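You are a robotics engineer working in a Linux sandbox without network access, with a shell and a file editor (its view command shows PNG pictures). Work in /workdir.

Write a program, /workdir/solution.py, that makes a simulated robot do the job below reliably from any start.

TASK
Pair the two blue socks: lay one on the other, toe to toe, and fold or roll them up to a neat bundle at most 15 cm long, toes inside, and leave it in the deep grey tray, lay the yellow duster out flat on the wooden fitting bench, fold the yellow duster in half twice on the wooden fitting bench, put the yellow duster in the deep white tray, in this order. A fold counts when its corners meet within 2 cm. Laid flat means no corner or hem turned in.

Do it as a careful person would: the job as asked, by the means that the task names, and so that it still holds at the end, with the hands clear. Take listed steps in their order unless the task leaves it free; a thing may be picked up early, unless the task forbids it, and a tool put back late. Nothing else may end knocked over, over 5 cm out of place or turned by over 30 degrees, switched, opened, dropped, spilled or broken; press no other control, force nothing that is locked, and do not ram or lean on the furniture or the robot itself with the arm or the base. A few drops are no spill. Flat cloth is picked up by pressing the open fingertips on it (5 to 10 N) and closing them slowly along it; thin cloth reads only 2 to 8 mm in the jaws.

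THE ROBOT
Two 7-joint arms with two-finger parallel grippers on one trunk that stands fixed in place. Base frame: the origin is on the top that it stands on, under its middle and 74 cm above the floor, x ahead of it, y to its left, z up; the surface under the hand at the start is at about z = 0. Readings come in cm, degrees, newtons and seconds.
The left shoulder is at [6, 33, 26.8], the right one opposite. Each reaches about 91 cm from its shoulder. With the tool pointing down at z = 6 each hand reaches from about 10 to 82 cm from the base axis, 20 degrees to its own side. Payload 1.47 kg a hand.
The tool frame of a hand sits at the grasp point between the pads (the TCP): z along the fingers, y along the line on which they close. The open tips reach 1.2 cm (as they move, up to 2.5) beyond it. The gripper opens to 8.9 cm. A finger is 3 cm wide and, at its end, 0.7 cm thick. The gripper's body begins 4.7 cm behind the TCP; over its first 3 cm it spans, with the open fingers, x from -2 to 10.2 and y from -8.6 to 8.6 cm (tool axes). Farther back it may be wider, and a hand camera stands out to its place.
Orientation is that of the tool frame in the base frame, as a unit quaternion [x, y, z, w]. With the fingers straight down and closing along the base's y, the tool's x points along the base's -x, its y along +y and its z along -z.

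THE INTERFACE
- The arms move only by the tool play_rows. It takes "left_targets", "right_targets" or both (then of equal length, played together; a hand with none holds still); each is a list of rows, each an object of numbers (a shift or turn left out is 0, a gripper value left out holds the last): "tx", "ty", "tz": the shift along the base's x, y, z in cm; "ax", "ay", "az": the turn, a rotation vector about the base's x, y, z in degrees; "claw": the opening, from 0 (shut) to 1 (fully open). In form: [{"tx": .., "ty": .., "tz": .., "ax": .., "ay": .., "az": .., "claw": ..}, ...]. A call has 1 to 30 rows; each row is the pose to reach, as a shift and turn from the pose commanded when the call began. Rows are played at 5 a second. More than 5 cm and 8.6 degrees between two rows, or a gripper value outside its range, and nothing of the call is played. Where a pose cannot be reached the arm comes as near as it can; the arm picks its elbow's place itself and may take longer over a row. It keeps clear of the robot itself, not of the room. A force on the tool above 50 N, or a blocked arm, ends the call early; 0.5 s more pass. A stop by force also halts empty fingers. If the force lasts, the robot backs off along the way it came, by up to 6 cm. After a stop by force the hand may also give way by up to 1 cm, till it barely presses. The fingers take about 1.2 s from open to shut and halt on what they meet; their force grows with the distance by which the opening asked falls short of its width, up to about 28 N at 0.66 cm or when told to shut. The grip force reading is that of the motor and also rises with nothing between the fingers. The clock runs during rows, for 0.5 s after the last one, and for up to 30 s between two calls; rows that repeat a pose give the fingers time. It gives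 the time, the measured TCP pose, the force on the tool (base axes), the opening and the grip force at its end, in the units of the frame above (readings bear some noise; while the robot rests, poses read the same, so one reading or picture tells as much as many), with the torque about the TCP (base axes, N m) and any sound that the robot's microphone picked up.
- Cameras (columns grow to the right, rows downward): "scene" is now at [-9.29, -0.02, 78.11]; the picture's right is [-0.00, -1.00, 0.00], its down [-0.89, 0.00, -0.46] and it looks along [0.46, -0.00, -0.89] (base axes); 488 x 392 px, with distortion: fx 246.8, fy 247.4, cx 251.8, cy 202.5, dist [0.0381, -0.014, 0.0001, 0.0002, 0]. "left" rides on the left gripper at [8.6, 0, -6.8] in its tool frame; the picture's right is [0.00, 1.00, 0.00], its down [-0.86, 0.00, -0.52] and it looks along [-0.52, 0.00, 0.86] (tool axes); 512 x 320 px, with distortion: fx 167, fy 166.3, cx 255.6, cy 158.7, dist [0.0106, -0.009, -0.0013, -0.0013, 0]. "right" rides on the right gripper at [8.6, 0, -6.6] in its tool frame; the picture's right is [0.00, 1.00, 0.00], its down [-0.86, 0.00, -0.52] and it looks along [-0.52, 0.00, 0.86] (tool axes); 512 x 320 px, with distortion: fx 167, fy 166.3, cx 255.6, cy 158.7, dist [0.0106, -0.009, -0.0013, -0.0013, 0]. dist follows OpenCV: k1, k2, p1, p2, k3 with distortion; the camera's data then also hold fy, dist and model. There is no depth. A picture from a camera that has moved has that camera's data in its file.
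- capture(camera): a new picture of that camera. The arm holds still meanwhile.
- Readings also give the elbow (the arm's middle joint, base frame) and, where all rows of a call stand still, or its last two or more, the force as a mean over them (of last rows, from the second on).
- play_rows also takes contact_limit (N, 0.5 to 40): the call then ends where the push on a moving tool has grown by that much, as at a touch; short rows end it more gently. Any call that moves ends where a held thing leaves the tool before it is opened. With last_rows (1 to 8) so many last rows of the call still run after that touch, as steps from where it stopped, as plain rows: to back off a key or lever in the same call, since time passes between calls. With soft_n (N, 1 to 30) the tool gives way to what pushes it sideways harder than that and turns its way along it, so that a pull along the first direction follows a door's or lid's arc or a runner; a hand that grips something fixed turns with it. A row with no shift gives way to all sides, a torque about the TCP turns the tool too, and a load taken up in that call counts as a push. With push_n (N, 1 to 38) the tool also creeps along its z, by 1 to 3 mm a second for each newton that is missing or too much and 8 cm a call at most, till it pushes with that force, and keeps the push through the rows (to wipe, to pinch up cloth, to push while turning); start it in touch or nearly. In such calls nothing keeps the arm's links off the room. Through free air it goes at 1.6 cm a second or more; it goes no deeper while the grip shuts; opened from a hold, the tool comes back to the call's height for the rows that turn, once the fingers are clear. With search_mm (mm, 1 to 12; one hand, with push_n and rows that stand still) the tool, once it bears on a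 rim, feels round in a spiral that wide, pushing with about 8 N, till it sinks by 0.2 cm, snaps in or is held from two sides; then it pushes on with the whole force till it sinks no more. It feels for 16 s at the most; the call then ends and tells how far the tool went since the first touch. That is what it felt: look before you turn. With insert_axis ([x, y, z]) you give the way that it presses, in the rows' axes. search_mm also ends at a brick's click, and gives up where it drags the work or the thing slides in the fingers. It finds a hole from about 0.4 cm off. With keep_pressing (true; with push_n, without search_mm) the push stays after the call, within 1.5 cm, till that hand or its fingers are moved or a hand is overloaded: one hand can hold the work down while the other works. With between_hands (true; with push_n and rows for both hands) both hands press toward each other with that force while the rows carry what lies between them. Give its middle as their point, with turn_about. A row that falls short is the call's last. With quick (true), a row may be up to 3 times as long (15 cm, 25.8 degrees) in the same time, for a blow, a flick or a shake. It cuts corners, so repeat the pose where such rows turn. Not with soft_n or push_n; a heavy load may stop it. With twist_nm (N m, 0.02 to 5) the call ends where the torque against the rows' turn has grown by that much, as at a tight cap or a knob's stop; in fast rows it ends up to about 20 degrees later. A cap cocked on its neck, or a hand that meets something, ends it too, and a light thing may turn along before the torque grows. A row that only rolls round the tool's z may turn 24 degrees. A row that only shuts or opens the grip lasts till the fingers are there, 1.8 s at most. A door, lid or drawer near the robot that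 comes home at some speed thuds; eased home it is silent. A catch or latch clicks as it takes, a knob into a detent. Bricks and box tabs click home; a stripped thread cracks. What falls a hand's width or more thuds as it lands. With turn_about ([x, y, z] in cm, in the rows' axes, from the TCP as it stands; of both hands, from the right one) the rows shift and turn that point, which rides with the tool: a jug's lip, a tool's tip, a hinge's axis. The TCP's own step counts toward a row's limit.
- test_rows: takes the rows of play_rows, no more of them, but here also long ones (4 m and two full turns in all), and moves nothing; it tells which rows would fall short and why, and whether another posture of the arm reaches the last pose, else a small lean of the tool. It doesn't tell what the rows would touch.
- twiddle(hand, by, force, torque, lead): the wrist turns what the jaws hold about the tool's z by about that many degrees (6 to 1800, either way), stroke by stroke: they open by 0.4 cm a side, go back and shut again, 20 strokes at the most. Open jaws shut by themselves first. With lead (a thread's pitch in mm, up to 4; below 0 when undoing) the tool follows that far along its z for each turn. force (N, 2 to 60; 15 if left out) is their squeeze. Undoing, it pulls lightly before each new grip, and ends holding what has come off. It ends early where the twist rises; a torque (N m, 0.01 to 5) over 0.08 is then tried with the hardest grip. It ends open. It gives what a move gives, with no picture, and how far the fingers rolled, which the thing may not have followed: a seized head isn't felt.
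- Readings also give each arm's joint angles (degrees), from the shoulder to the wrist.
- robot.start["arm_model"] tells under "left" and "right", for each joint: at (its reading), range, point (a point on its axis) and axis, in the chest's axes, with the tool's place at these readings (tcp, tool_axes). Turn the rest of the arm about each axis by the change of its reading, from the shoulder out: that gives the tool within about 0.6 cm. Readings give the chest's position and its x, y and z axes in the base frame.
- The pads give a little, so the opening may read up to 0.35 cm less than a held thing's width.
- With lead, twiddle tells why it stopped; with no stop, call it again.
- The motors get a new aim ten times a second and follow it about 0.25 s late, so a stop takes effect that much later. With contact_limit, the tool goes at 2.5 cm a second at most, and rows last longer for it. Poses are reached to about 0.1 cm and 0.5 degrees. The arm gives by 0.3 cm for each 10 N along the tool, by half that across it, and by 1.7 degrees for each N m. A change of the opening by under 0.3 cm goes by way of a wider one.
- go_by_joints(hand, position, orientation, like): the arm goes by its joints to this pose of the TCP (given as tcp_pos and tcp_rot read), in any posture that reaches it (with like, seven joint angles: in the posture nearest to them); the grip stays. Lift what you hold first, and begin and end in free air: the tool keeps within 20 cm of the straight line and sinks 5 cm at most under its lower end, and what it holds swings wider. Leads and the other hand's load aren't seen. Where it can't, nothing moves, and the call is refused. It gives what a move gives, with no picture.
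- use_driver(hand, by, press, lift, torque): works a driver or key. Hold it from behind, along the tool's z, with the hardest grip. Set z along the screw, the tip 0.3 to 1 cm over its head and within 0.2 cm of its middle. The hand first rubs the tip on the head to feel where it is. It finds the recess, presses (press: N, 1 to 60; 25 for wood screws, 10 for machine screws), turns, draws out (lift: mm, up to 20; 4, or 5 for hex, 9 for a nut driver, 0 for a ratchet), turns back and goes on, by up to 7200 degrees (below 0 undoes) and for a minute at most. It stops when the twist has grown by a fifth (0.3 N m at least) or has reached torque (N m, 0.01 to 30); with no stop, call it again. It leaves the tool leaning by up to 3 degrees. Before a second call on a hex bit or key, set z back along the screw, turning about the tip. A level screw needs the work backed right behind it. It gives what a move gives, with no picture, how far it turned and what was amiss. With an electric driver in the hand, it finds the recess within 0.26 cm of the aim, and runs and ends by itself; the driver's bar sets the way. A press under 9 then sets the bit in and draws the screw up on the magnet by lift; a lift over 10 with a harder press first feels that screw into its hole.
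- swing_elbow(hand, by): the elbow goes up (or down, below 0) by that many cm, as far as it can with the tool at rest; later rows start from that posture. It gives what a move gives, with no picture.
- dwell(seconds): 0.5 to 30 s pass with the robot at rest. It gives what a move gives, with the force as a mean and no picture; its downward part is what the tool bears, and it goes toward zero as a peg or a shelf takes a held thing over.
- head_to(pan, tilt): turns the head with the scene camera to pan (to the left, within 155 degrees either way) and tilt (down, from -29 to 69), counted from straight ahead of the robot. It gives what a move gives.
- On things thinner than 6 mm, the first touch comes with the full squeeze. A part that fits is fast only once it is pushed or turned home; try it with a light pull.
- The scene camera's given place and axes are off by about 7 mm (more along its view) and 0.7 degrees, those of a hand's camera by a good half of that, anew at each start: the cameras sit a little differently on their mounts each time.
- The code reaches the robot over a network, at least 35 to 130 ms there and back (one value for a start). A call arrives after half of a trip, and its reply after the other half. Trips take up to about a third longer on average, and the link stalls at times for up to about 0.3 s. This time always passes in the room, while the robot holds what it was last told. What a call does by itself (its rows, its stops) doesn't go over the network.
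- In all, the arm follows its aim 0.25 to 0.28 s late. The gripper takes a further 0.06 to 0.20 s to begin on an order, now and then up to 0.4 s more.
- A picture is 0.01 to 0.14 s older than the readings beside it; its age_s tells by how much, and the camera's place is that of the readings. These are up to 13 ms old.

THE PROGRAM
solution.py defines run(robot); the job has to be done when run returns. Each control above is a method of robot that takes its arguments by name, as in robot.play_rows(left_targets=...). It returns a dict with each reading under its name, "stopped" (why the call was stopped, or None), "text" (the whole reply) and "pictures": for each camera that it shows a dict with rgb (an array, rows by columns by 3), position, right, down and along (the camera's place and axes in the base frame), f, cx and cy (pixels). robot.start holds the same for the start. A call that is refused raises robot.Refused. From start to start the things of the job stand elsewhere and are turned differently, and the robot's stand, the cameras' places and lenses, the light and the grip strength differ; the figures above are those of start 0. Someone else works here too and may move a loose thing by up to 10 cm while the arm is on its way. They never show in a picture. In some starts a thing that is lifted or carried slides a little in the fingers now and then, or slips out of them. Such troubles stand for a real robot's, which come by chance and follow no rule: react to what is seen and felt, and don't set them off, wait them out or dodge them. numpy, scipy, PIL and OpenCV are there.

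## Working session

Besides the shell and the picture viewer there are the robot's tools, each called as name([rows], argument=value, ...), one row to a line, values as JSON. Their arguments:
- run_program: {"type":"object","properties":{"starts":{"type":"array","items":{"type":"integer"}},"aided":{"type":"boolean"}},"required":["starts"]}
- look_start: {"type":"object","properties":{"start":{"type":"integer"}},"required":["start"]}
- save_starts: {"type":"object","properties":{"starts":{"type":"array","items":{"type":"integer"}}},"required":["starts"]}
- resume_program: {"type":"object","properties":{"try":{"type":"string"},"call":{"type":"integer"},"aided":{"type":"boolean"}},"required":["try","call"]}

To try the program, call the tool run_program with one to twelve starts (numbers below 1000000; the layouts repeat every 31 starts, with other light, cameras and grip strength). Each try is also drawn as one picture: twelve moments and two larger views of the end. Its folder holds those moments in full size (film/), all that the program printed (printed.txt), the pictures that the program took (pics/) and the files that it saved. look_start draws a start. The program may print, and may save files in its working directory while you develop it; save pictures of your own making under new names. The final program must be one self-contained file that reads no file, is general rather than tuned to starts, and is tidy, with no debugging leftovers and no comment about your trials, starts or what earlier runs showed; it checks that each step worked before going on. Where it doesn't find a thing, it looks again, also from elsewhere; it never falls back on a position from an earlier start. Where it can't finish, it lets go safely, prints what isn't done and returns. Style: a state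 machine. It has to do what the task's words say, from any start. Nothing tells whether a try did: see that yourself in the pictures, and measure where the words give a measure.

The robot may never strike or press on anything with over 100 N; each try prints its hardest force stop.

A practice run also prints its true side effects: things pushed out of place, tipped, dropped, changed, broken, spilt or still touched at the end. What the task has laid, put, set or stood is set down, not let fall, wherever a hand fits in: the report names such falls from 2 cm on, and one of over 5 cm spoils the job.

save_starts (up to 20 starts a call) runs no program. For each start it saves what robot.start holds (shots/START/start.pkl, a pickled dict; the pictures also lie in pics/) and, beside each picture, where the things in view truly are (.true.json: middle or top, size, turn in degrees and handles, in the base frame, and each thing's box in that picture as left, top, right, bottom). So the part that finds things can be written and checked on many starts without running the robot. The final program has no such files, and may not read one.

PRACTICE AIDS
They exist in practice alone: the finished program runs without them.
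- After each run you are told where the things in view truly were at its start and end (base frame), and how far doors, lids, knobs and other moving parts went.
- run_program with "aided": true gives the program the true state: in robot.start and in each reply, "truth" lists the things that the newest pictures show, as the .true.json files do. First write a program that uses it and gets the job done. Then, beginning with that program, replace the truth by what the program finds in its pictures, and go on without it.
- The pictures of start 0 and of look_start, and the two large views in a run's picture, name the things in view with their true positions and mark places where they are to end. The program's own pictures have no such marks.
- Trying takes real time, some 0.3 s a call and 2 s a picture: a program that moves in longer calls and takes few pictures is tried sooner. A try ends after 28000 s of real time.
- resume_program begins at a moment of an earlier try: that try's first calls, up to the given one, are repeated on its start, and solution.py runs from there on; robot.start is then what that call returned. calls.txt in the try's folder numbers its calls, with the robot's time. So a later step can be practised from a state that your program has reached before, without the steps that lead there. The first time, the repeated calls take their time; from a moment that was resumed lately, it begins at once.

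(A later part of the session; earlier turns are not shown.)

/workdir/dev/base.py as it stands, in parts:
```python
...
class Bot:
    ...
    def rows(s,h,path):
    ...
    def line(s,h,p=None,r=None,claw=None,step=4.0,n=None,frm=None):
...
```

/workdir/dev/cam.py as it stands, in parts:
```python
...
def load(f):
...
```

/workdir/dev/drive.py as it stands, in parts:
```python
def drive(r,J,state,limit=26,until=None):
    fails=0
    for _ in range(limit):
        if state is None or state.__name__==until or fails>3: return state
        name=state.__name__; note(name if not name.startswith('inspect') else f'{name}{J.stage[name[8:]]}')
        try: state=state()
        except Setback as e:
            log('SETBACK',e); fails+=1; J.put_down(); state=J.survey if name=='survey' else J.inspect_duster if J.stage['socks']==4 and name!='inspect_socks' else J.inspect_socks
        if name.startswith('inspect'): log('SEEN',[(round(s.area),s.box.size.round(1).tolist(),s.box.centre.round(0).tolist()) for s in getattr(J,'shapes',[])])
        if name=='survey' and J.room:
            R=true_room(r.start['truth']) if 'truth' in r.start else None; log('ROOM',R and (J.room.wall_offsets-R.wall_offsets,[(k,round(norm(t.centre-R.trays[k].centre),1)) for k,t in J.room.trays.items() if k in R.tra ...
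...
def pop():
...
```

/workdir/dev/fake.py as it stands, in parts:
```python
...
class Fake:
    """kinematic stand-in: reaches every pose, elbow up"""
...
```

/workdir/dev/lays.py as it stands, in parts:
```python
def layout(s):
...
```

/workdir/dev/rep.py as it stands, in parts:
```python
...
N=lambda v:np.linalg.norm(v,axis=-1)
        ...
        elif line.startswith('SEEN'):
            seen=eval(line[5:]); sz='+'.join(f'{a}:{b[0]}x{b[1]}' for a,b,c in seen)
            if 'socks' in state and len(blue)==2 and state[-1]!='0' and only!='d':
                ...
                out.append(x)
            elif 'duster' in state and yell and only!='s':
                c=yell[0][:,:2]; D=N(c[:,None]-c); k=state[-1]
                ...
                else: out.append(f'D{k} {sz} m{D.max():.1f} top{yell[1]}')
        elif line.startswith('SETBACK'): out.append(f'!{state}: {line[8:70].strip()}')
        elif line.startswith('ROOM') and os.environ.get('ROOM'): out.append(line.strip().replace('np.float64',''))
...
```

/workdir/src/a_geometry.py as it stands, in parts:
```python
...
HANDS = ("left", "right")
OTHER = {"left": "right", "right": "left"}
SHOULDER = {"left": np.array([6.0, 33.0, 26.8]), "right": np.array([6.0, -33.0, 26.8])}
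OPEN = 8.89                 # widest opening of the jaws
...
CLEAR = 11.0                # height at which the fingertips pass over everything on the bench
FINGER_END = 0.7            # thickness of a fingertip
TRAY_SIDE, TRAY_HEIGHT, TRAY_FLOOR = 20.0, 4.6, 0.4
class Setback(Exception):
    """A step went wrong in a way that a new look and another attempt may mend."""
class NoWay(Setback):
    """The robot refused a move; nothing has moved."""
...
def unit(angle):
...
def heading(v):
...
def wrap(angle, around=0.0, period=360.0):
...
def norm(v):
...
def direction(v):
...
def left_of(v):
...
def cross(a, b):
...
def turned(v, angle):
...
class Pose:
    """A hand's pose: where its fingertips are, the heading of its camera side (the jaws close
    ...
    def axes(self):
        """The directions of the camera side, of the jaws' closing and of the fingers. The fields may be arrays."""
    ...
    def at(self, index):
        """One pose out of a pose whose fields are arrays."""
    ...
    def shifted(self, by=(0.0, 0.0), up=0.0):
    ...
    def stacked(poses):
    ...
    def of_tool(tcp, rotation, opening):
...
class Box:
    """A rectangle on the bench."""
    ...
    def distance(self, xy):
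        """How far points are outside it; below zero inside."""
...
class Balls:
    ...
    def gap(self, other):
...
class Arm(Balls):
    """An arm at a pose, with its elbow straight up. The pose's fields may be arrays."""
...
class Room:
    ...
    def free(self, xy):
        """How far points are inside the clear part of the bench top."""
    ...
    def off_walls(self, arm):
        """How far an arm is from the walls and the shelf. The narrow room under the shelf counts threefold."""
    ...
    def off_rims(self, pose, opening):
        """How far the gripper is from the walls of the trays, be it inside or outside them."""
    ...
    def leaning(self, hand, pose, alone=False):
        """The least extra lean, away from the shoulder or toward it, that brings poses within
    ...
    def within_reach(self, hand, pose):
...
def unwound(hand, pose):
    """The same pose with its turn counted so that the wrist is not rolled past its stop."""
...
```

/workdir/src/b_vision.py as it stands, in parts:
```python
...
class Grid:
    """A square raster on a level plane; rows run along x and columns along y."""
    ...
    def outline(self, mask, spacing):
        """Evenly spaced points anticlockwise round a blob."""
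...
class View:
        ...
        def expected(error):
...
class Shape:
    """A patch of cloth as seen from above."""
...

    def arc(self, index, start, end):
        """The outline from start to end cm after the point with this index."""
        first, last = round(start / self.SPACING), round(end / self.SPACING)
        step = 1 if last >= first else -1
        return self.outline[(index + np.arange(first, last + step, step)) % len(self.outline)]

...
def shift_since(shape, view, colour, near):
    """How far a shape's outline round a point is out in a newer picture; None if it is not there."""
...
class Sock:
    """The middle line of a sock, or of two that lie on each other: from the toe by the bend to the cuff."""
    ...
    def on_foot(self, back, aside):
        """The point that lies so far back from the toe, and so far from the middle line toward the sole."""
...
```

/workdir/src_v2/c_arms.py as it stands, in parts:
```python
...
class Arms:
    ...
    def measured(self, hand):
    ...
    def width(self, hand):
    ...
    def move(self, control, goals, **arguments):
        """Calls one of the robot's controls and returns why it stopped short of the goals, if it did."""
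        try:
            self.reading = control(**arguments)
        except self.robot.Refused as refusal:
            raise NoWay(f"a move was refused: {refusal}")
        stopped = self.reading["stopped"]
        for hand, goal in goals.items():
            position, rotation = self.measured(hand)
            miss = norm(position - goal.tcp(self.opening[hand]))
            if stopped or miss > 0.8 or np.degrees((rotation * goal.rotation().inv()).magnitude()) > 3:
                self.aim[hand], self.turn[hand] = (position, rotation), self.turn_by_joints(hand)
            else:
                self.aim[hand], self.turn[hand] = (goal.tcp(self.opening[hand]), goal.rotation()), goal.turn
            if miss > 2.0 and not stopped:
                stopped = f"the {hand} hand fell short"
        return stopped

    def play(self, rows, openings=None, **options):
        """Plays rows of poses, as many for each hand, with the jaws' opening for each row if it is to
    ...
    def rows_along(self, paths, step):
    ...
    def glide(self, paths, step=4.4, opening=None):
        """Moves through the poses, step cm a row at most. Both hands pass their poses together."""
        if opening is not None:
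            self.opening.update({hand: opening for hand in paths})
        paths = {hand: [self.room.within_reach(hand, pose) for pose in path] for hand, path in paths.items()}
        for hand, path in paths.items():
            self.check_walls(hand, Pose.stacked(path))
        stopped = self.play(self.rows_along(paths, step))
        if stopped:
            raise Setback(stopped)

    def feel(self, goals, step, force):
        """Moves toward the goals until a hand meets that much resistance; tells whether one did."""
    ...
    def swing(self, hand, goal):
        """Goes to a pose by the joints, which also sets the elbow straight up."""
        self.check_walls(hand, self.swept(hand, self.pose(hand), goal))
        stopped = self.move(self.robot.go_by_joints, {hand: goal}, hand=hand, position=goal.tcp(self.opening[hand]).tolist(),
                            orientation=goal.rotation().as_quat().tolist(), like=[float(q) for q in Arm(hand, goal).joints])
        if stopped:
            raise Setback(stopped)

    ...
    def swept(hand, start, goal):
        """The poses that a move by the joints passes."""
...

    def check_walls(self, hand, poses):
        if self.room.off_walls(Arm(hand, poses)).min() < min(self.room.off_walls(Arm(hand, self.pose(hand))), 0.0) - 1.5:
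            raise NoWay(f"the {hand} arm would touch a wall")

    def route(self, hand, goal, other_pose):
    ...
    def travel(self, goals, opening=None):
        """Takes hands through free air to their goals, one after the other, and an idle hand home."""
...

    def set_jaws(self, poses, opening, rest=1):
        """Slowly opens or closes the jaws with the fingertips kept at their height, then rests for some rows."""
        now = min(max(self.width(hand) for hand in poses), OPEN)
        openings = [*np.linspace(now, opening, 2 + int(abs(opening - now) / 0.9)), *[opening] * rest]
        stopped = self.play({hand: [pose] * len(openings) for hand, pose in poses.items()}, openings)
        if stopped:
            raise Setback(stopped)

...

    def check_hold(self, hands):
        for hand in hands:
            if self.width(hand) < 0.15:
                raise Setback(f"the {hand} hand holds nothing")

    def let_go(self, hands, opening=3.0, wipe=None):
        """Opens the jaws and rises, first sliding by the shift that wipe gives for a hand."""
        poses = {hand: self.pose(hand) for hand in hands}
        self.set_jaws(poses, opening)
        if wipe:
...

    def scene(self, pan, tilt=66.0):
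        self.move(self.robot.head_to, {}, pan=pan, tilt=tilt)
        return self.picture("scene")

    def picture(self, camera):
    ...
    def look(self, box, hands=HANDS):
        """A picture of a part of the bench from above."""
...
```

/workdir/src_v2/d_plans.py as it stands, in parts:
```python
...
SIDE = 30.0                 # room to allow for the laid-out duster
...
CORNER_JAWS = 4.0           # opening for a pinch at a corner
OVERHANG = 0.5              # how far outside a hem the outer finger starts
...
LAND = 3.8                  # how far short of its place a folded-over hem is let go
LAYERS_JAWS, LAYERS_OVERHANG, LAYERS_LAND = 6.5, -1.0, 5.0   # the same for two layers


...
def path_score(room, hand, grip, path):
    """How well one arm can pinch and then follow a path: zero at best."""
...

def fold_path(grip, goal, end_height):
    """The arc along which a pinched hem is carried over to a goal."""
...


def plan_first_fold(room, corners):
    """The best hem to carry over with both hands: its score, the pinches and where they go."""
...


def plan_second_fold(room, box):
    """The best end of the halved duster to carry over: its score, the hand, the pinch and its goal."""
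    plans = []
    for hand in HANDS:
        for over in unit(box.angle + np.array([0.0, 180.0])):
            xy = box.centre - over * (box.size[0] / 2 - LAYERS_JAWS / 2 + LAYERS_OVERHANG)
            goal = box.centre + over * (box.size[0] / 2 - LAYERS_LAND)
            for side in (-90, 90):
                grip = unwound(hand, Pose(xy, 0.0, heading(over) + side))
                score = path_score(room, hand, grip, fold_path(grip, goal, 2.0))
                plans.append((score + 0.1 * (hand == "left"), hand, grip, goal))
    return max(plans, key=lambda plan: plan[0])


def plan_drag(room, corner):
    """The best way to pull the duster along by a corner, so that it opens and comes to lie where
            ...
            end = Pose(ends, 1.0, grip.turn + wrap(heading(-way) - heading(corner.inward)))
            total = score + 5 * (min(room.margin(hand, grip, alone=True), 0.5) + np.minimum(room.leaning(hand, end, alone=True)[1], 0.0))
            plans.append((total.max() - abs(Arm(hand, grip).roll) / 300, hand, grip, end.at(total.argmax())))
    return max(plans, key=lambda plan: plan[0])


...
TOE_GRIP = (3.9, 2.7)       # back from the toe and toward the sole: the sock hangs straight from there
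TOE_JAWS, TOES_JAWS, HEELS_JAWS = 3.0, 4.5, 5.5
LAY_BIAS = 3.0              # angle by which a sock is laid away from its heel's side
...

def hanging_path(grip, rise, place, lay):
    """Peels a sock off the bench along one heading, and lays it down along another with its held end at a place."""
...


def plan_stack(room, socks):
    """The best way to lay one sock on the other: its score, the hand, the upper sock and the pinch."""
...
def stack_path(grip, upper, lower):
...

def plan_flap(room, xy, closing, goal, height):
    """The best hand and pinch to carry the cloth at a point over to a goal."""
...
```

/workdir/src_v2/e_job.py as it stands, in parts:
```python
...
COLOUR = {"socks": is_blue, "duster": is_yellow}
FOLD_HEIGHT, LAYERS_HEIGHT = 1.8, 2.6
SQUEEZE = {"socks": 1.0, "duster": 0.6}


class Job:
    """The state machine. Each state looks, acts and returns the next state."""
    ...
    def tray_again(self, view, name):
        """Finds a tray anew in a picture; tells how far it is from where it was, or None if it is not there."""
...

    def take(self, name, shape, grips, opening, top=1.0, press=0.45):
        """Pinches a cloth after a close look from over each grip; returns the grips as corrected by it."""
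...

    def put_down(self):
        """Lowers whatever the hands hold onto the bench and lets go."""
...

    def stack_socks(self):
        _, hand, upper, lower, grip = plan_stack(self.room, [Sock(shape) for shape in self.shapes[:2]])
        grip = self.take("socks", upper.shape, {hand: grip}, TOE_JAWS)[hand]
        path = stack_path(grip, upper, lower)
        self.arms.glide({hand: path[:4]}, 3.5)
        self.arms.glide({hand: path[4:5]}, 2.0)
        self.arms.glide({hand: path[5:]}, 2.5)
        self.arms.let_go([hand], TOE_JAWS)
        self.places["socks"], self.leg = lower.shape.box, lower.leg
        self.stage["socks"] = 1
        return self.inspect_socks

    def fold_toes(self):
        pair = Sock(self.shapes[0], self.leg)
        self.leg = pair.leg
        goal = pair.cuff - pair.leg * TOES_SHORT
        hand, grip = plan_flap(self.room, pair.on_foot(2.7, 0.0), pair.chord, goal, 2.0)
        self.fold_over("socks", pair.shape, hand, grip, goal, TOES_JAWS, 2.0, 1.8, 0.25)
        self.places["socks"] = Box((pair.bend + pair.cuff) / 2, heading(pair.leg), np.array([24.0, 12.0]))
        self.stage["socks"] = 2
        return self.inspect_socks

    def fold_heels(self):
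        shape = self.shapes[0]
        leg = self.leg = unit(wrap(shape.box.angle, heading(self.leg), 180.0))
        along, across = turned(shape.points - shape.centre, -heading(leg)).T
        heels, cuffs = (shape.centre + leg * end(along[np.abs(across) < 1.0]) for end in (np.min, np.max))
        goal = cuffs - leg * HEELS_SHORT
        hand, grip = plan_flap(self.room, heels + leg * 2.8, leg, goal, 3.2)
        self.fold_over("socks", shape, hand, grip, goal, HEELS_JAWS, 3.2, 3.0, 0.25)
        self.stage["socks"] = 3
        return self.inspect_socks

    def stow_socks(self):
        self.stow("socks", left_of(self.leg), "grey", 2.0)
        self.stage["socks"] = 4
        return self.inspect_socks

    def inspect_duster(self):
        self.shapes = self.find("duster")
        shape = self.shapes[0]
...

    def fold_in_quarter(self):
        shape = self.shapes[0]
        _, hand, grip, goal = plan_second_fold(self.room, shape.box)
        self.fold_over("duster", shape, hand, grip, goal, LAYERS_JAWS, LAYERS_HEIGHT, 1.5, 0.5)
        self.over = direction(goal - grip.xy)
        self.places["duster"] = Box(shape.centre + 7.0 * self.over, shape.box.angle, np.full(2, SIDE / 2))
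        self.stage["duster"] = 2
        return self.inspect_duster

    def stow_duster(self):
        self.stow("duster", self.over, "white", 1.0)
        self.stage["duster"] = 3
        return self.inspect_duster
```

```bash
cd /workdir; python - <<'E'
p='src/c_arms.py'; s=open(p).read()
s=s.replace('''        stopped = self.reading["stopped"]
        for hand, goal in goals.items():
''','''        stopped = self.reading["stopped"]
        for hand in set(HANDS) - set(goals):
            if norm(self.measured(hand)[0] - self.aim[hand][0]) > 0.8:
                self.aim[hand] = self.measured(hand)
        for hand, goal in goals.items():
''')
s=s.replace('''        for hand, path in paths.items():
            self.check_walls(hand, Pose.stacked(path))
''','''        for hand, path in paths.items():
            self.check_clear(hand, Pose.stacked(path), alone=len(paths) == 1)
''')
s=s.replace('''        self.check_walls(hand, self.swept(hand, self.pose(hand), goal))''','''        self.check_clear(hand, self.swept(hand, self.pose(hand), goal), alone=True)''')
s=s.replace('''    def check_walls(self, hand, poses):
        if self.room.off_walls(Arm(hand, poses)).min() < min(self.room.off_walls(Arm(hand, self.pose(hand))), 0.0) - 1.5:
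            raise NoWay(f"the {hand} arm would touch a wall")
''','''    def check_clear(self, hand, poses, alone):
        now, then, other = Arm(hand, self.pose(hand)), Arm(hand, poses), Arm(OTHER[hand], self.pose(OTHER[hand]))
        if self.room.off_walls(then).min() < min(self.room.off_walls(now), 0.0) - 1.5:
            raise NoWay(f"the {hand} arm would touch a wall")
        if alone and then.gap(other).min() < min(now.gap(other), 0.0) - 1.5:
            raise NoWay(f"the {hand} arm would touch the other")
''')
a=s.index('    def set_jaws('); b=s.index('    def check_hold(')
s=s[:a]+'''    def run_jaws(self, poses, openings):
        stopped = self.play(poses, openings)
        if stopped:
            raise Setback(stopped)

    def set_jaws(self, poses, opening, rest=1):
        """Slowly opens or closes the jaws with the fingertips kept at their height, then rests for some rows."""
        now = min(max(self.width(hand) for hand in poses), OPEN)
        openings = [*np.linspace(now, opening, 2 + int(abs(opening - now) / 0.9)), *[opening] * rest]
        self.run_jaws({hand: [pose] * len(openings) for hand, pose in poses.items()}, openings)

    def touch(self, grips, top):
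        """Lowers the fingertips onto cloth that is no higher than top; returns how high each hand met it."""
        self.glide({hand: [replace(grip, z=top + 0.3)] for hand, grip in grips.items()}, 3.0)
        heights = {}
        for hand, grip in grips.items():
            self.feel({hand: replace(grip, z=-0.3)}, 0.4, 3.5)
            heights[hand] = Pose.of_tool(*self.measured(hand), self.opening[hand]).z
        return heights

    def pinch(self, grips, top, press):
        """Presses the open fingertips on cloth and closes them along it."""
        heights = self.touch(grips, top)
        self.set_jaws({hand: replace(grip, z=max(heights[hand] - press, 0.03)) for hand, grip in grips.items()}, 0.0, rest=2)
        self.check_hold(grips)

    def scoop(self, hand, grip, inward, top, press, thickness):
        """Takes layers of cloth by their edge: one fingertip presses them down and stays, while the
        other sweeps the edge in along the bench."""
        opening = self.opening[hand]
        pin, height = grip.xy + inward * opening / 2, max(self.touch({hand: grip}, top)[hand] - press, 0.1)

        def pose(width):
            tilt = min(np.degrees(np.arcsin(min(height / (width + FINGER_END), 1.0))), 22.0)
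            return by_finger(pin, height, inward, grip.turn, tilt, width)

        widths = np.linspace(opening, thickness, 2 + int((opening - thickness) / 0.5))
        down = self.rows_along({hand: [pose(opening)]}, 0.5)[hand]
        self.run_jaws({hand: down + [pose(width) for width in widths] + [pose(thickness)] * 4},
                      [opening] * len(down) + [*widths] + [0.0] * 4)
        self.check_hold([hand])

'''+s[b:]
a=s.index('    def let_go('); b=s.index('    def scene(')
s=s[:a]+'''    def let_go(self, hands, opening):
        poses = {hand: self.pose(hand) for hand in hands}
        self.set_jaws(poses, opening)
        self.glide({hand: [pose.shifted(up=3), pose.shifted(up=8)] for hand, pose in poses.items()}, 2.7)

    def open_from(self, hand, still, opening):
        """Opens the jaws so that the finger on one side stays where it is."""
        pose, now = self.pose(hand), self.width(hand)
        across = pose.axes()[1] * np.sign(pose.axes()[1][:2] @ still)
        widths = [*np.linspace(now, opening, 2 + int((opening - now) / 0.6)), opening]
        self.run_jaws({hand: [pose.shifted(across[:2] * (now - width) / 2, across[2] * (now - width) / 2) for width in widths]}, widths)

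'''+s[b:]
open(p,'w').write(s)

p='src/a_geometry.py'; s=open(p).read()
s+='''

def by_finger(xy, z, side, turn, tilt, opening):
    """The pose that has the finger on one side at a place, and higher than the other by a tilt."""
    cos, sin = unit(tilt)
    return Pose(xy - side * cos * opening / 2, z - sin * opening / 2, turn, side * tilt)
'''
open(p,'w').write(s)

p='src/d_plans.py'; s=open(p).read()
s=s.replace('''LAYERS_JAWS, LAYERS_OVERHANG, LAYERS_LAND = 6.5, -1.0, 5.0   # the same for two layers
''','''RIM_ROOM = 0.5              # how far the gripper is to stay from a tray's walls


@dataclass
class Flap:
    """How layers of cloth are taken by their edge and let go again."""
    bite: float             # from the edge to the finger that presses on them
    top: float              # the most that they may stand over the bench
    press: float            # how far they are pressed down
    thickness: float        # in the shut jaws
    short: float = 0.0      # how far short of the edge's place the jaws stop
    height: float = 2.0     # of the fingertips when they let go
    lean: float = 0.0       # of the fingers then, back toward the crease
    jaws: float = 4.0       # the opening that lets go
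    wipe: float = 0.0

    def grip(self, hand, edge, inward, side):
        return unwound(hand, Pose(edge + inward * (self.bite - OVERHANG) / 2, 0.0, heading(inward) + side))


HALVED = Flap(bite=4.2, top=1.5, press=0.35, thickness=1.1, short=4.5, height=2.4)
QUARTERED = Flap(bite=5.5, top=3.0, press=0.4, thickness=2.0, height=1.8)
TOES = Flap(bite=4.5, top=1.8, press=0.3, thickness=0.6, short=4.0, height=2.0)
HEELS = Flap(bite=5.0, top=3.0, press=0.35, thickness=1.0, short=4.0, height=3.0)
BUNDLE = Flap(bite=6.5, top=4.0, press=0.5, thickness=1.8, height=2.2)
''')
a=s.index('def fold_path('); b=s.index('def plan_first_fold(')
s=s[:a]+'''def fold_path(grip, goal, end_height, end_lean=0.0):
    """The arc along which a pinched hem is carried over to a goal."""
    way = goal - grip.xy
    return [Pose(grip.xy + way * share, max(rise * norm(way), end_height + lift), grip.turn,
                 grip.lean * (1 - share) - direction(way) * end_lean * share)
            for share, rise, lift in ((0.03, 0.0, 1.5), (0.25, 0.28, 0.0), (0.5, 0.38, 0.0), (0.75, 0.28, 0.0), (0.95, 0.0, 2.0), (1.0, 0.0, 0.0))]


'''+s[b:]
a=s.index('def plan_second_fold('); b=s.index('def plan_drag(')
s=s[:a]+'''def plan_flap(room, flap, edge, inward, place):
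    """The best way to carry an edge over to a place: its score, the hand, the grip and the goal."""
    plans, goal = [], place - direction(place - edge) * flap.short
    for hand, side in product(HANDS, (-90, 90)):
        grip = flap.grip(hand, edge, inward, side)
        rims = room.off_rims(replace(grip, lean=inward * 8.0), flap.bite + OVERHANG)
        score = path_score(room, hand, grip, fold_path(grip, goal, flap.height, flap.lean)) + 10 * min(rims - RIM_ROOM, 0.0)
        plans.append((score - abs(Arm(hand, grip).roll) / 300, hand, grip, goal))
    return max(plans, key=lambda plan: plan[0])


'''+s[b:]
s=s.replace('''            total = score + 5 * (min(room.margin(hand, grip, alone=True), 0.5) + np.minimum(room.leaning(hand, end, alone=True)[1], 0.0))
''','''            margins = [room.leaning(hand, replace(end, z=z), alone=True)[1] for z in (1.0, CLEAR)]
            total = score + 8 * (min(room.margin(hand, grip, alone=True), room.off_rims(grip, CORNER_JAWS), 0.5) + np.minimum(np.min(margins, axis=0), 0.5))
''')
a=s.index('TOE_JAWS, TOES_JAWS'); b=s.index('def hanging_path(')
s=s[:a]+'''TOE_JAWS = 3.0
LAY_BIAS = 3.0              # angle by which a sock is laid away from its heel's side
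TOES_SHORT = 6.0            # how far short of the cuffs the toes are laid
TOES_ASIDE = 0.0
HEELS_ASIDE = 0.0


'''+s[b:]
a=s.index('def plan_flap(room, xy')
s=s[:a]+'''def toe_room(room, sock, lean, shift=np.zeros(2)):
    """How far the gripper is from the trays when it holds a sock's toe on the bench."""
    return room.off_rims(Pose(sock.on_foot(*TOE_GRIP) + shift, 0.0, heading(sock.chord) + 90, sock.chord * lean), TOE_JAWS)


def plan_draw(room, sock, lean):
    """The best way to draw a sock along by its cuff till its toe has room: the hand, the pinch and the shift."""
    shifts = (np.arange(2.0, 12.0)[:, None, None] * unit(heading(sock.chord) + np.arange(-20.0, 21.0, 5.0))).reshape(-1, 2)
    score = (5 * np.minimum(toe_room(room, sock, lean, shifts - direction(shifts)), RIM_ROOM + 0.2) - norm(shifts) / 5
             + np.minimum(room.free(sock.shape.outline[::5] + shifts[:, None]).min(axis=1), 0.5) - np.abs(cross(sock.chord, shifts)) / 3)
    plans = []
    for hand, side in product(HANDS, (-90, 90)):
        grip = unwound(hand, Pose(sock.cuff - sock.leg * (TOE_JAWS / 2 + 1.0), 0.0, heading(sock.leg) + side))
        total = score + 3 * np.minimum(room.leaning(hand, grip.shifted(shifts, 1.0), alone=True)[1], 0.0) + path_score(room, hand, grip, [grip])
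        plans.append((total.max() - abs(Arm(hand, grip).roll) / 300, hand, grip, shifts[total.argmax()]))
    return max(plans, key=lambda plan: plan[0])[1:]


def lay_path(place, inward, hanging):
    """Lowers what hangs from the jaws and draws it back, so that it comes to lie along inward from a place."""
    return [replace(place, xy=place.xy + inward * ahead, z=place.z + up)
            for ahead, up in ((hanging - 1.0, max(hanging + 2.0, 8.0)), (hanging - 1.5, hanging - 1.5), (0.4 * hanging, 0.55 * hanging), (0.0, 0.0))]


def plan_place(room, hand, tray, flap, size, side):
    """The best way to lay something that is held by an edge square in a tray: its score, the pose
    at which it is let go, and the way that it lies from there. size is its length and width."""
    slack = np.maximum((TRAY_SIDE - size) / 2 - 2.0, 0.0)
    along, across, angle, tilt = (v.ravel() for v in np.meshgrid(*(np.linspace(-1, 1, 5) * most for most in slack),
                                                                 tray.angle + np.arange(4) * 90.0, np.arange(-20.0, 21.0, 5.0)))
    inward, turn = unit(angle), angle + side
    xy = tray.centre + inward * (along + flap.bite - (size[0] + flap.thickness) / 2)[:, None] + left_of(inward) * across[:, None]
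    poses = unwound(hand, Pose(xy, flap.height, turn, unit(turn) * tilt[:, None]))
    margin = np.min([room.margin(hand, pose, alone=True) for pose in lay_path(poses, inward, size[0] - flap.bite)], axis=0)
    rims = room.off_rims(poses.shifted(-inward * (flap.jaws - flap.thickness) / 2), flap.jaws)
    score = (3 * np.minimum(margin - 0.5, 0.0) + 5 * np.minimum(rims - RIM_ROOM, 0.0) - np.abs(tilt) / 10 - np.hypot(along, across) / 3
             - np.abs(Arm(hand, poses).roll) / 300)
    return score.max(), poses.at(score.argmax()), inward[score.argmax()]


def plan_stow(room, flap, edge, inward, size, tray):
    """The best way to take something by an edge to a tray: its score, the hand, the grip and the camera's side."""
    plans = []
    for hand, side in product(HANDS, (-90, 90)):
        grip = flap.grip(hand, edge, inward, side)
        rims = room.off_rims(replace(grip, lean=inward * 12.0), flap.bite + OVERHANG)
        score = (path_score(room, hand, grip, [grip.shifted(up=CLEAR)]) + 10 * min(rims - RIM_ROOM, 0.0)
                 + plan_place(room, hand, tray, flap, size, side)[0])
        plans.append((score - abs(Arm(hand, grip).roll) / 300, hand, grip, side))
    return max(plans, key=lambda plan: plan[0])
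'''
open(p,'w').write(s)

p='src/b_vision.py'; s=open(p).read()
s=s.replace('''    def arc(self, index, start, end):''','''    def end(self, outward):
        """Where the outline crosses the line that leads outward from the middle."""
        along, across = turned(self.points - self.centre, -heading(outward)).T
        return self.centre + outward * along[np.abs(across) < 1.5].max()

    def extent(self, along):
        """Its length along a direction and its width across that."""
        return np.ptp(turned(self.outline, -heading(along)), axis=0)

    def arc(self, index, start, end):''')
open(p,'w').write(s)

p='src/e_job.py'; s=open(p).read()
s=s.replace('''FOLD_HEIGHT, LAYERS_HEIGHT = 1.8, 2.6
SQUEEZE = {"socks": 1.0, "duster": 0.6}
''','''FOLD_HEIGHT = 1.8
TOES_ACROSS = True
GRIP_SIDE = 0.0
''')
a=s.index('    def take(self'); b=s.index('    def put_down(')
s=s[:a]+'''    def reach_for(self, name, shape, grips, opening):
        """Brings the hands over their grips; returns the grips as corrected by a close look."""
        self.arms.travel(grips, opening)
        shifts = {hand: shift_since(shape, self.arms.picture(hand), COLOUR[name], grip.xy) for hand, grip in grips.items()}
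        if any(shift is None for shift in shifts.values()):
            raise Setback(f"the {name} moved")
        return {hand: grip.shifted(shifts[hand]) for hand, grip in grips.items()}

    def take(self, name, shape, grips, opening, top=1.0, press=0.45):
        grips = self.reach_for(name, shape, grips, opening)
        self.arms.pinch(grips, top, press)
        return grips

    def take_edge(self, name, flap, hand, grip, inward):
        """Scoops up an edge; returns how far it was from where it was expected."""
        found = self.reach_for(name, self.shapes[0], {hand: grip}, flap.bite + OVERHANG)[hand]
        self.arms.scoop(hand, found, inward, flap.top, flap.press, flap.thickness)
        self.peek(hand)
        return found.xy - grip.xy

    def peek(self, hand):
        self.arms.picture(hand)

    def fold_over(self, name, flap, edge, inward, place):
        _, hand, grip, goal = plan_flap(self.room, flap, edge, inward, place)
        self.take_edge(name, flap, hand, grip, inward)
        self.arms.glide({hand: fold_path(self.arms.pose(hand), goal, flap.height, flap.lean)}, 2.0)
        self.arms.check_hold([hand])
        self.peek(hand)
        self.arms.open_from(hand, inward if flap.lean > 10 else -inward, flap.jaws)
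        self.peek(hand)
        pose = self.arms.pose(hand).shifted(inward * flap.wipe)
        if flap.wipe:
            self.arms.glide({hand: [pose]}, 1.0)
        back = -pose.axes()[2] * 4.0
        self.arms.glide({hand: [pose.shifted(back[:2], back[2]), replace(pose.shifted(back[:2], 9.0), lean=np.zeros(2))]}, 2.0)

    def stow(self, name, flap, inward, tray_name):
        """Takes a folded cloth by an edge and lays it in a tray."""
        shape = self.shapes[0]
        size = shape.extent(inward)
        hanging = size[0] - flap.bite
        _, hand, grip, side = plan_stow(self.room, flap, shape.end(-inward), inward, size, self.room.trays[tray_name])
        self.take_edge(name, flap, hand, grip, inward)
        held = replace(self.arms.pose(hand), lean=np.zeros(2))
        self.arms.glide({hand: lay_path(held, inward, hanging)[-2::-1]}, 1.5)
        for _ in range(3):
            _, place, inward = plan_place(self.room, hand, self.room.trays[tray_name], flap, size, side)
            path = lay_path(place, inward, hanging)
            self.arms.travel({hand: path[0].shifted(up=TRAY_HEIGHT)})
            self.arms.check_hold([hand])
            moved = self.tray_again(self.arms.picture(hand), tray_name)
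            if moved is None or moved < 2.0:
                break
        _, place, inward = plan_place(self.room, hand, self.room.trays[tray_name], flap, size, side)
        self.arms.glide({hand: lay_path(place, inward, hanging)}, 1.5)
        self.peek(hand)
        self.arms.open_from(hand, inward, flap.jaws)
        self.arms.glide({hand: [self.arms.pose(hand).shifted(up=up) for up in (4.0, 10.0)]}, 2.0)
        self.places[name] = self.room.trays[tray_name]

'''+s[b:]
a=s.index('    def stack_socks('); b=s.index('    def inspect_duster(')
s=s[:a]+'''    def stack_socks(self):
        _, hand, upper, lower, grip = plan_stack(self.room, [Sock(shape) for shape in self.shapes[:2]])
        for sock, lean in ((lower, 20.0), (upper, 0.0)):
            if toe_room(self.room, sock, lean) < RIM_ROOM:
                self.draw(sock, lean)
                return self.inspect_socks
        grip = self.take("socks", upper.shape, {hand: grip}, TOE_JAWS)[hand]
        path = stack_path(grip, upper, lower)
        self.arms.glide({hand: path[:4]}, 3.5)
        self.arms.glide({hand: path[4:5]}, 2.0)
        self.arms.glide({hand: path[5:]}, 2.5)
        self.arms.let_go([hand], TOE_JAWS)
        self.places["socks"], self.leg = lower.shape.box, lower.leg
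        self.stage["socks"] = 1
        return self.inspect_socks

    def draw(self, sock, lean):
        hand, grip, shift = plan_draw(self.room, sock, lean)
        grip = self.take("socks", sock.shape, {hand: grip}, TOE_JAWS)[hand]
        self.arms.glide({hand: [grip.shifted(up=1.5), grip.shifted(shift, 1.5), grip.shifted(shift, 0.8)]}, 1.2)
        self.arms.let_go([hand], TOE_JAWS + 1.0)

    def fold_toes(self):
        pair = Sock(self.shapes[0], self.leg)
        self.leg, self.instep = pair.leg, -pair.heel_side
        place = pair.cuff - pair.leg * TOES_SHORT + left_of(pair.leg) * self.instep * TOES_ASIDE
        over = direction(place - pair.toe)
        if TOES_ACROSS:
            goal = place - over * TOES.short
            grips = [(hand, unwound(hand, Pose(pair.on_foot(2.2, 0.0), 0.0, heading(-over)))) for hand in HANDS]
            hand, grip = max(grips, key=lambda g: path_score(self.room, *g, fold_path(g[1], goal, TOES.height, TOES.lean)))
            grip = self.take("socks", pair.shape, {hand: grip}, OPEN, 1.8, 0.8)[hand]
            self.peek(hand)
            self.arms.glide({hand: fold_path(grip, goal, TOES.height, TOES.lean)}, 2.5)
            self.peek(hand)
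            self.arms.let_go([hand], 6.0)
        else:
            self.fold_over("socks", TOES, pair.toe, over, place)
        self.places["socks"] = Box((pair.bend + pair.cuff) / 2, heading(pair.leg), np.array([24.0, 12.0]))
        self.stage["socks"] = 2
        return self.inspect_socks

    def fold_heels(self):
        shape = self.shapes[0]
        leg = self.leg = unit(wrap(shape.box.angle, heading(self.leg), 180.0))
        self.fold_over("socks", HEELS, shape.end(-leg), leg, shape.end(leg) + left_of(leg) * self.instep * HEELS_ASIDE)
        self.stage["socks"] = 3
        return self.inspect_socks

    def stow_socks(self):
        self.stow("socks", BUNDLE, turned(self.leg, GRIP_SIDE), "grey")
        self.stage["socks"] = 4
        return self.inspect_socks

'''+s[b:]
a=s.index('    def fold_in_quarter(')
s=s[:a]+'''    def fold_in_quarter(self):
        shape = self.shapes[0]
        self.over = max(unit(shape.box.angle + np.array([0.0, 180.0])),
                        key=lambda over: plan_flap(self.room, HALVED, shape.end(-over), over, shape.end(over))[0])
        self.fold_over("duster", HALVED, shape.end(-self.over), self.over, shape.end(self.over))
        self.places["duster"] = Box(shape.centre + 7.0 * self.over, shape.box.angle, np.full(2, SIDE / 2))
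        self.stage["duster"] = 2
        return self.inspect_duster

    def stow_duster(self):
        self.stow("duster", QUARTERED, self.over, "white")
        self.stage["duster"] = 3
        return self.inspect_duster
'''
open(p,'w').write(s)
E
cat > dev/e15.py <<'E'
def main(r):
    v=pop()
    for k,x in v.items():
        if isinstance(x,dict): globals()[k].__dict__.update(x)
        else: globals()[k]=x
    J=Job(r); drive(r,J,J.survey,limit=34)
E
dev/build.sh dev/tail.py dev/drive.py dev/e15.py
cat > dev/t_plan.py <<'E'
exec(open('/workdir/dev/kin.py').read())
import time
for s in map(int,sys.argv[1:]) if sys.argv[1:] else range(31):
    R=layout(s); T={}
    if 'grey' not in R.trays: continue
    for c in('scene','left','right'):
        for t in json.load(open(f'/workdir/shots/{s}/pics/000_{c}.true.json'))['things']:
            if 'sock' in t['name']: T[tuple(t['centre'])]=np.array(t['own_corners']+[t['neck']])[:,:2]
    socks=[]
    for c in T.values():
        g=Grid(c.mean(0),25,0.1); m=np.zeros(g.points.shape[:2],np.uint8); toe,heel,c1,c2,neck=c; foot=direction(toe-(heel+neck)/2); n=left_of(foot)*np.sign(left_of(foot)@(heel-neck))
        poly=np.array([toe+n*1,toe-foot*2+n*4,heel,c1,c2,neck,toe-foot*2-n*3.5,toe-n*1]); cv2.fillPoly(m,[((poly-g.origin)/0.1)[:,::-1].round().astype(np.int32)],1)
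        socks.append(Sock(Shape(g,m>0,np.ones_like(m,bool))))
    t0=time.time(); sc,hand,up,lo,grip=plan_stack(R,socks); out=[f'stack {sc:.1f} {hand[0]} lo{lo.toe.round(0)}']
    for sock,lean in((lo,20.),(up,0.)):
        if toe_room(R,sock,lean)<RIM_ROOM:
            h,g,sh=plan_draw(R,sock,lean); out.append(f'draw {h[0]} {sh.round(1)} m{R.margin(h,g):.1f} room{toe_room(R,sock,lean,sh):.1f}')
    for nm,fl,size in(('grey',BUNDLE,(12.,11.)),('white',QUARTERED,(15.5,15.4))):
        for h in HANDS:
            P=[plan_place(R,h,R.trays[nm],fl,np.array(size),sd) for sd in(-90,90)]
            if max(p[0] for p in P)>-8: out.append(f'{nm[0]}{h[0]} '+','.join(f'{p[0]:.1f}/{norm(p[1].lean):.0f}' for p in P))
    print(s,' | '.join(out),f'{time.time()-t0:.1f}s')
E
python dev/t_plan.py
```

```text
1674 solution.py
0 stack 0.8 l lo[22. 51.] | draw l [3.  0.1] m9.9 room2.1 | gl -0.0/0,-0.0/0 | wl -0.1/0,-0.0/0 | wr -0.0/0,-0.0/0 0.5s
1 stack -1.1 l lo[22. 71.] | draw l [7.  0.1] m8.6 room2.0 | draw l [ 4.  -0.6] m0.9 room2.3 | gl -0.0/0,-0.0/0 | wl -0.0/0,-0.1/0 | wr -0.6/5,-1.0/10 0.5s
2 stack 0.9 l lo[17. 76.] | draw l [3.  0.1] m9.2 room1.8 | gl -0.0/0,-0.0/0 | wl -0.5/5,-0.5/5 0.4s
3 stack -0.1 l lo[44. 42.] | draw l [ 3.6 -3.5] m7.0 room2.5 | draw l [ 1.6 -2.6] m0.1 room1.9 | gl -0.0/0,-0.0/0 | wl -0.1/0,-0.1/0 | wr -1.4/10,-0.6/5 0.5s
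4 stack -0.1 l lo[22. 51.] | draw l [6.  0.1] m9.9 room2.6 | gl -0.5/5,-0.5/5 | wl -0.2/0,-0.1/0 | wr -0.2/0,-0.1/0 0.4s
5 stack -1.5 l lo[55. 53.] | draw l [ 5.  -4.9] m-2.0 room1.7 | draw l [ 2.4 -3.2] m-10.3 room1.8 | gl -0.0/0,-0.0/0 | wl -0.0/0,-0.1/0 | wr -0.0/0,-0.1/0 0.5s
6 stack -0.5 l lo[17. 76.] | draw l [6.  0.1] m9.2 room2.3 | draw l [ 3.  -0.5] m0.6 room1.6 | gl -0.0/0,-0.0/0 | wl -0.6/5,-1.0/10 0.5s
7 stack -1.5 l lo[22. 51.] | draw l [8.  0.1] m9.9 room2.5 | draw l [ 4.  -0.6] m10.1 room1.6 | gl -0.6/5,-0.5/5 | wl -0.2/0,-0.1/0 | wr -0.5/0,-0.5/0 0.5s
8 stack -0.4 l lo[22. 51.] | draw l [5.  0.1] m10.0 room2.0 | draw l [ 4.  -0.6] m10.1 room2.3 | gl -0.4/0,-0.4/0 | wl -0.1/0,-0.1/0 | wr -0.1/0,-0.0/0 0.5s
9 stack -0.4 l lo[22. 51.] | draw l [6.  0.1] m10.0 room1.9 | gl -0.6/5,-0.6/5 | wl -0.2/0,-0.1/0 | wr -0.2/0,-0.1/0 0.4s
10 stack -0.6 l lo[51. 49.] | draw l [ 4.3 -4.1] m1.1 room2.0 | draw l [ 0.9 -1.8] m-6.6 room2.0 | gl -0.1/0,-0.1/0 | wl -0.1/0,-0.1/0 | wr -6.3/20,-2.9/20 0.5s
11 stack 0.2 l lo[22. 51.] | draw l [4.  0.1] m10.0 room1.9 | gl -0.9/5,-0.9/5 | wl -0.1/0,-0.2/0 | wr -0.1/0,-0.0/0 0.4s
12 stack -0.0 l lo[51. 49.] | draw l [ 3.6 -3.5] m1.1 room1.9 | gl -0.1/0,-0.1/0 | wl -0.1/0,-0.5/5 | wr -3.7/20,-3.9/20 0.4s
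13 stack -0.7 l lo[17. 76.] | draw l [7.  0.1] m9.2 room2.5 | draw l [ 3.  -0.5] m0.6 room2.3 | gl -0.0/0,-0.0/0 | wl -1.0/10,-1.0/10 0.5s
14 stack 0.3 l lo[22. 71.] | draw l [4.  0.1] m8.6 room1.9 | gl -0.0/0,-0.0/0 | wl -0.0/0,-0.1/0 0.4s
15 stack -0.0 l lo[22. 51.] | draw l [5.  0.1] m9.9 room2.6 | draw l [ 1.9 -0.5] m10.1 room1.7 | gl -0.4/0,-0.4/0 | wl -0.0/0,-0.1/0 | wr -0.1/0,-0.1/0 0.5s
16 stack -1.3 l lo[17. 76.] | draw l [8.  0.1] m9.2 room2.6 | draw l [ 4.  -0.6] m0.6 room2.1 | gl -0.0/0,-0.0/0 | wl -0.5/5,-0.6/5 0.5s
19 stack 0.9 l lo[22. 51.] | draw l [3.  0.1] m10.0 room1.9 | gl -0.4/0,-0.5/5 | wl -0.0/0,-0.0/0 | wr -0.0/0,-0.0/0 0.4s
20 stack 0.5 l lo[22. 51.] | draw l [4.  0.1] m10.0 room1.7 | gl -0.9/5,-0.9/5 | wl -0.2/0,-0.1/0 | wr -0.4/0,-0.2/0 0.4s
21 stack -0.2 l lo[44. 42.] | draw l [ 3.6 -3.5] m7.0 room2.3 | draw l [ 1.6 -2.6] m0.1 room1.6 | gl -0.0/0,-0.0/0 | wl -0.0/0,-0.0/0 | wr -0.4/0,-0.2/0 0.5s
22 stack 0.8 l lo[17. 76.] | draw l [3.  0.1] m9.2 room1.7 | gl -0.0/0,-0.0/0 | wl -0.0/0,-0.0/0 0.4s
24 stack 0.4 l lo[51. 49.] | draw l [ 2.9 -2.8] m1.1 room2.0 | gl -0.0/0,-0.0/0 | wl -0.1/0,-0.0/0 | wr -0.3/0,-0.0/0 0.4s
25 stack -1.1 l lo[51. 49.] | draw l [ 5.1 -4.8] m1.1 room2.1 | draw l [ 2.4 -3.2] m-6.6 room2.3 | gl -0.0/0,-0.0/0 | wl -0.1/0,-0.1/0 | wr -4.9/20,-2.1/20 0.5s
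26 stack -0.5 l lo[22. 51.] | draw l [6.  0.1] m10.0 room2.5 | draw l [ 3.  -0.5] m10.1 room2.2 | gl -1.0/10,-1.0/10 | wl -0.0/0,-0.0/0 | wr -0.1/0,-0.1/0 0.5s
27 stack -1.1 l lo[55. 53.] | draw l [ 5.  -4.9] m-2.0 room2.2 | draw l [ 0.9 -1.8] m-10.3 room1.5 | gl -0.1/0,-0.1/0 | wl -0.1/0,-0.0/0 0.5s
28 stack -0.1 l lo[51. 49.] | draw l [ 4.3 -4.1] m1.2 room2.4 | gl -0.1/0,-0.1/0 | wl -0.1/0,-0.2/0 | wr -4.6/10,-1.1/10 0.4s
29 stack -1.2 l lo[17. 76.] | draw l [7.  0.1] m9.2 room1.7 | draw l [ 4.  -0.6] m0.6 room2.2 | gl -0.0/0,-0.0/0 | wl -1.0/10,-0.5/5 0.5s
30 stack 0.3 l lo[17. 66.] | draw l [4.  0.1] m10.1 room2.1 | draw l [ 1.9 -0.5] m8.0 room2.0 | gl -0.0/0,-0.0/0 | wl -0.1/0,-0.1/0 | wr -0.1/0,-0.1/0 0.5s
```

```bash
cd /workdir; python - <<'E'
p='src/d_plans.py'; s=open(p).read()
a=s.index('''    for hand, side in product(HANDS, (-90, 90)):
        grip = unwound(hand, Pose(sock.cuff'''); b=s.index('def lay_path(')
s=s[:a]+'''    for hand in HANDS:
        xy = sock.cuff - sock.leg * 2.5
        grip = room.within_reach(hand, Pose(xy, 0.0, heading(xy - SHOULDER[hand][:2])))
        total = score + 3 * np.minimum(room.leaning(hand, grip.shifted(shifts, 1.0), alone=True)[1], 0.0) + path_score(room, hand, grip, [grip])
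        plans.append((total.max(), hand, grip, shifts[total.argmax()]))
    return max(plans, key=lambda plan: plan[0])[1:]


'''+s[b:]
open(p,'w').write(s)
p='dev/drive.py'; s=open(p).read()
s=s.replace('''s.box.centre.round(0).tolist()) for s in getattr(J,'shapes',[])])''','''round(float(norm(s.outline[::3,None]-s.outline[::3]).max()),1)) for s in getattr(J,'shapes',[])])''')
open(p,'w').write(s)
p='dev/rep.py'; s=open(p).read()
a=s.index("            seen=eval"); b=s.index("            elif 'duster' in state")
s=s[:a]+'''            seen=eval(line[5:]); sz='+'.join(f'{a}:{b[0]}x{b[1]}'+(f'/{c}' if 'socks' in state and state[-1]>'2' else '') for a,b,c in seen)
            if 'socks' in state and len(blue)==2 and state[-1]!='0' and only!='d':
                a,b=blue[0][0][:,:2],blue[1][0][:,:2]
                if state[-1]=='1':
                    if blue[0][0][:,2].mean()>blue[1][0][:,2].mean(): lo=1
                    else: lo=0
                a,b=blue[lo][0][:,:2],blue[1-lo][0][:,:2]
                o=a[2:].mean(0); w=(a[2]-a[3])/N(a[2]-a[3]); l=np.array([-w[1],w[0]]); l*=np.sign(l@(a[0]+b[0]-2*o)) if state[-1]<'3' else np.sign(-l[0]*w[1]+l[1]*w[0])*hand
                if state[-1]=='1': hand=np.sign(-l[0]*w[1]+l[1]*w[0])
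                f=lambda p:'(%.1f,%.1f)'%((p-o)@l,(p-o)@w)
                x=f'S{state[-1]} {sz}'
                if state[-1]=='1': x+=f' toe{f(b[0]-a[0]+o)} cuff{f(b[2:].mean(0))}'
                else: x+=f' T{f(a[0])}{f(b[0])}'
                if state[-1]>'2': x+=f' H{f(a[1])}'
                out.append(x)
'''+s[b:]
s=s.replace("        elif line.startswith('SETBACK')","        elif line.startswith('VAR'): out.append(line[4:].strip().replace('dict','').replace(' ','')+'\\n  ') if not os.environ.get('NOVAR') else 0\n        elif line.startswith('SETBACK')")
open(p,'w').write(s)
E
python dev/t_plan.py 5 10 27 0 | cut -c1-110
cat > dev/queue.txt <<'E'
TOES_ACROSS=1,TOES=dict(lean=0),HEELS=dict(bite=4,lean=0),BUNDLE=dict(bite=6.5),HALVED=dict(bite=4.2,lean=0),QUARTERED=dict(bite=5.5)
TOES_ACROSS=0,TOES=dict(lean=0),HEELS=dict(bite=5.5,lean=0),BUNDLE=dict(bite=8),HALVED=dict(bite=4.2,lean=45,height=2.3,jaws=3.5,short=3),QUARTERED=dict(bite=4.5)
TOES_ACROSS=1,TOES=dict(lean=35,height=2.5),HEELS=dict(bite=4,lean=35),BUNDLE=dict(bite=6.5),GRIP_SIDE=180,HALVED=dict(bite=4.2,lean=0,wipe=5),QUARTERED=dict(bite=6.5)
TOES_ACROSS=0,TOES=dict(lean=35,bite=3.5),HEELS=dict(bite=5.5,lean=35),BUNDLE=dict(bite=6.5),GRIP_SIDE=90,HALVED=dict(bite=3.3,lean=45,height=2.3,jaws=3,wipe=5,short=2.5),QUARTERED=dict(bite=5.5)
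TOES_ACROSS=1,TOES=dict(lean=0),HEELS=dict(bite=4,lean=0,wipe=4),BUNDLE=dict(bite=5),HALVED=dict(bite=3.3,lean=0,wipe=5,short=3.6),QUARTERED=dict(bite=4.5)
TOES_ACROSS=0,TOES=dict(lean=0,bite=3.5),HEELS=dict(bite=3,lean=20),BUNDLE=dict(bite=8),GRIP_SIDE=90,HALVED=dict(bite=3.3,lean=25,height=3,jaws=5,short=3.2),QUARTERED=dict(bite=6.5)
TOES_ACROSS=1,TOES=dict(lean=35,height=2.5),HEELS=dict(bite=4,lean=35,wipe=4),BUNDLE=dict(bite=8),GRIP_SIDE=180,HALVED=dict(bite=3.3,lean=0,short=3.6),QUARTERED=dict(bite=3.8)
TOES_ACROSS=0,TOES=dict(lean=35),HEELS=dict(bite=3,lean=0),BUNDLE=dict(bite=5),GRIP_SIDE=180,HALVED=dict(bite=5,lean=45,height=2.3,jaws=3.5,short=3.5,wipe=5),QUARTERED=dict(bite=5.5)
TOES_ACROSS=1,TOES=dict(lean=20,height=2.2),HEELS=dict(bite=4,lean=20),BUNDLE=dict(bite=6.5),GRIP_SIDE=-90,HALVED=dict(bite=2.6,lean=25,short=2.6),QUARTERED=dict(bite=4.5)
TOES_ACROSS=0,TOES=dict(lean=0,wipe=4),HEELS=dict(bite=5.5,lean=0,wipe=5),BUNDLE=dict(bite=6.5),HALVED=dict(bite=4.2,lean=25,height=3,jaws=5,short=4),QUARTERED=dict(bite=6.5)
TOES_ACROSS=1,TOES=dict(lean=20,height=2.2),HEELS=dict(bite=4,lean=0),BUNDLE=dict(bite=5),GRIP_SIDE=90,HALVED=dict(bite=4.2,lean=25,wipe=5,short=4),QUARTERED=dict(bite=3.8)
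TOES_ACROSS=0,TOES=dict(lean=20,bite=3.5),HEELS=dict(bite=4,lean=20),BUNDLE=dict(bite=8),HALVED=dict(bite=3.3,lean=45,height=2.3,jaws=3.5,short=2.5),QUARTERED=dict(bite=5.5)
E
dev/build.sh dev/tail.py dev/drive.py dev/e15.py; python - <<'E'
# dry check of the new primitives on the kinematic stand-in
exec(open('/workdir/dev/fake.py').read())
r=Fake(0,False); J=Job(r); J.room=J.arms.room=layout(0); A=J.arms
A.picture=lambda h:None; J.tray_again=lambda *a:None
import types
def reach_for(name,shape,grips,opening): A.travel(grips,opening); return grips
J.reach_for=reach_for; A.touch=lambda grips,top:(A.glide({h:[replace(g,z=1.5)] for h,g in grips.items()}),{h:1.5 for h in grips})[1]
A.width=lambda h:max(A.opening[h],1.5)
_p=r.play_rows
def pr(**k):
    rows=np.array([[t[x] for x in('tx','ty','tz','ax','ay','az','claw')] for n in k if n.endswith('targets') for t in k[n]]); d=np.diff(np.vstack([np.zeros(7),rows]),axis=0)
    print(len(rows),'max step',norm(d[:,:3]).max().round(1),norm(d[:,3:6]).max().round(1),'end',rows[-1].round(1)); return _p(**k)
r.play_rows=pr
for h in HANDS: A.swing(h,J.room.home[h])
g=Grid((50,20),20,0.1); m=Box(np.array([50.,20]),10.,np.array([15.5,15.])).distance(g.points)<0
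J.shapes=[Shape(g,m,np.ones_like(m))]; u=unit(10.); HALVED.lean=45; HALVED.wipe=4
J.fold_over('duster',HALVED,J.shapes[0].end(-u),u,J.shapes[0].end(u)); print(A.pose('left'))
J.stow('duster',QUARTERED,u,'white'); print(A.pose('left'),A.pose('right'))
E
```

```text
5 stack -1.5 l lo[55. 53.] | draw l [ 5.  -4.9] m0.4 room1.7 | draw l [ 2.4 -3.2] m0.3 room1.8 | gl -0.0/0,-0.
10 stack -0.6 l lo[51. 49.] | draw l [ 4.3 -4.1] m1.1 room2.0 | draw l [ 0.9 -1.8] m0.1 room2.0 | gl -0.1/0,-0
27 stack -1.1 l lo[55. 53.] | draw l [ 5.  -4.9] m0.4 room2.2 | draw l [ 0.9 -1.8] m0.3 room1.5 | gl -0.1/0,-0
0 stack 0.8 l lo[22. 51.] | draw l [3.  0.1] m5.2 room2.1 | gl -0.0/0,-0.0/0 | wl -0.1/0,-0.0/0 | wr -0.0/0,-0
1675 solution.py
1 max step 1.1 0.0 end [0.  0.  1.1 0.  0.  0.  0.5]
3 max step 3.2 0.0 end [ 0.   0.  -9.5  0.   0.   0.   0.5]
16 max step 0.3 4.1 end [  0.9   0.2  -0.6   3.8 -21.7   0.    0. ]
12 max step 1.5 7.4 end [ 8.8  0.5  1.3 18.3 39.2  4.8  0. ]
7 max step 0.3 0.0 end [-1.2 -0.3  0.3 -0.  -0.   0.   0.4]
4 max step 1.0 1.2 end [ 3.8  0.6 -0.   3.6 -3.2 -1.2  0.4]
7 max step 1.5 7.1 end [  0.3  -0.8   9.3 -18.8 -21.2  -2.5   0.4]
Pose(xy=array([20.5 , 58.11]), z=11.0, turn=np.float64(60.00000000000003), lean=array([-0., -0.]))
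1 max step 0.3 0.0 end [ 0.   0.  -0.3 -0.   0.  -0.   0.7]
3 max step 3.2 0.0 end [ 0.   0.  -9.5  0.   0.   0.   0.7]
16 max step 0.5 4.7 end [  1.1   0.2  -0.6   3.8 -21.7   0.    0. ]
12 max step 1.5 4.4 end [ 9.4  1.4 12.1  3.4 14.9  1.2  0. ]
16 max step 1.4 0.0 end [ -7.4   5.  -16.5   0.    0.    0.    0. ]
7 max step 0.3 0.0 end [-1.   0.7 -0.   0.   0.   0.   0.4]
6 max step 2.0 0.0 end [ 0.   0.  10.   0.   0.   0.   0.4]
Pose(xy=array([20.5 , 58.11]), z=11.0, turn=np.float64(60.00000000000003), lean=array([-0., -0.])) Pose(xy=array([21.69, 12.3 ]), z=11.8, turn=np.float64(56.0), lean=array([-0., -0.]))
```

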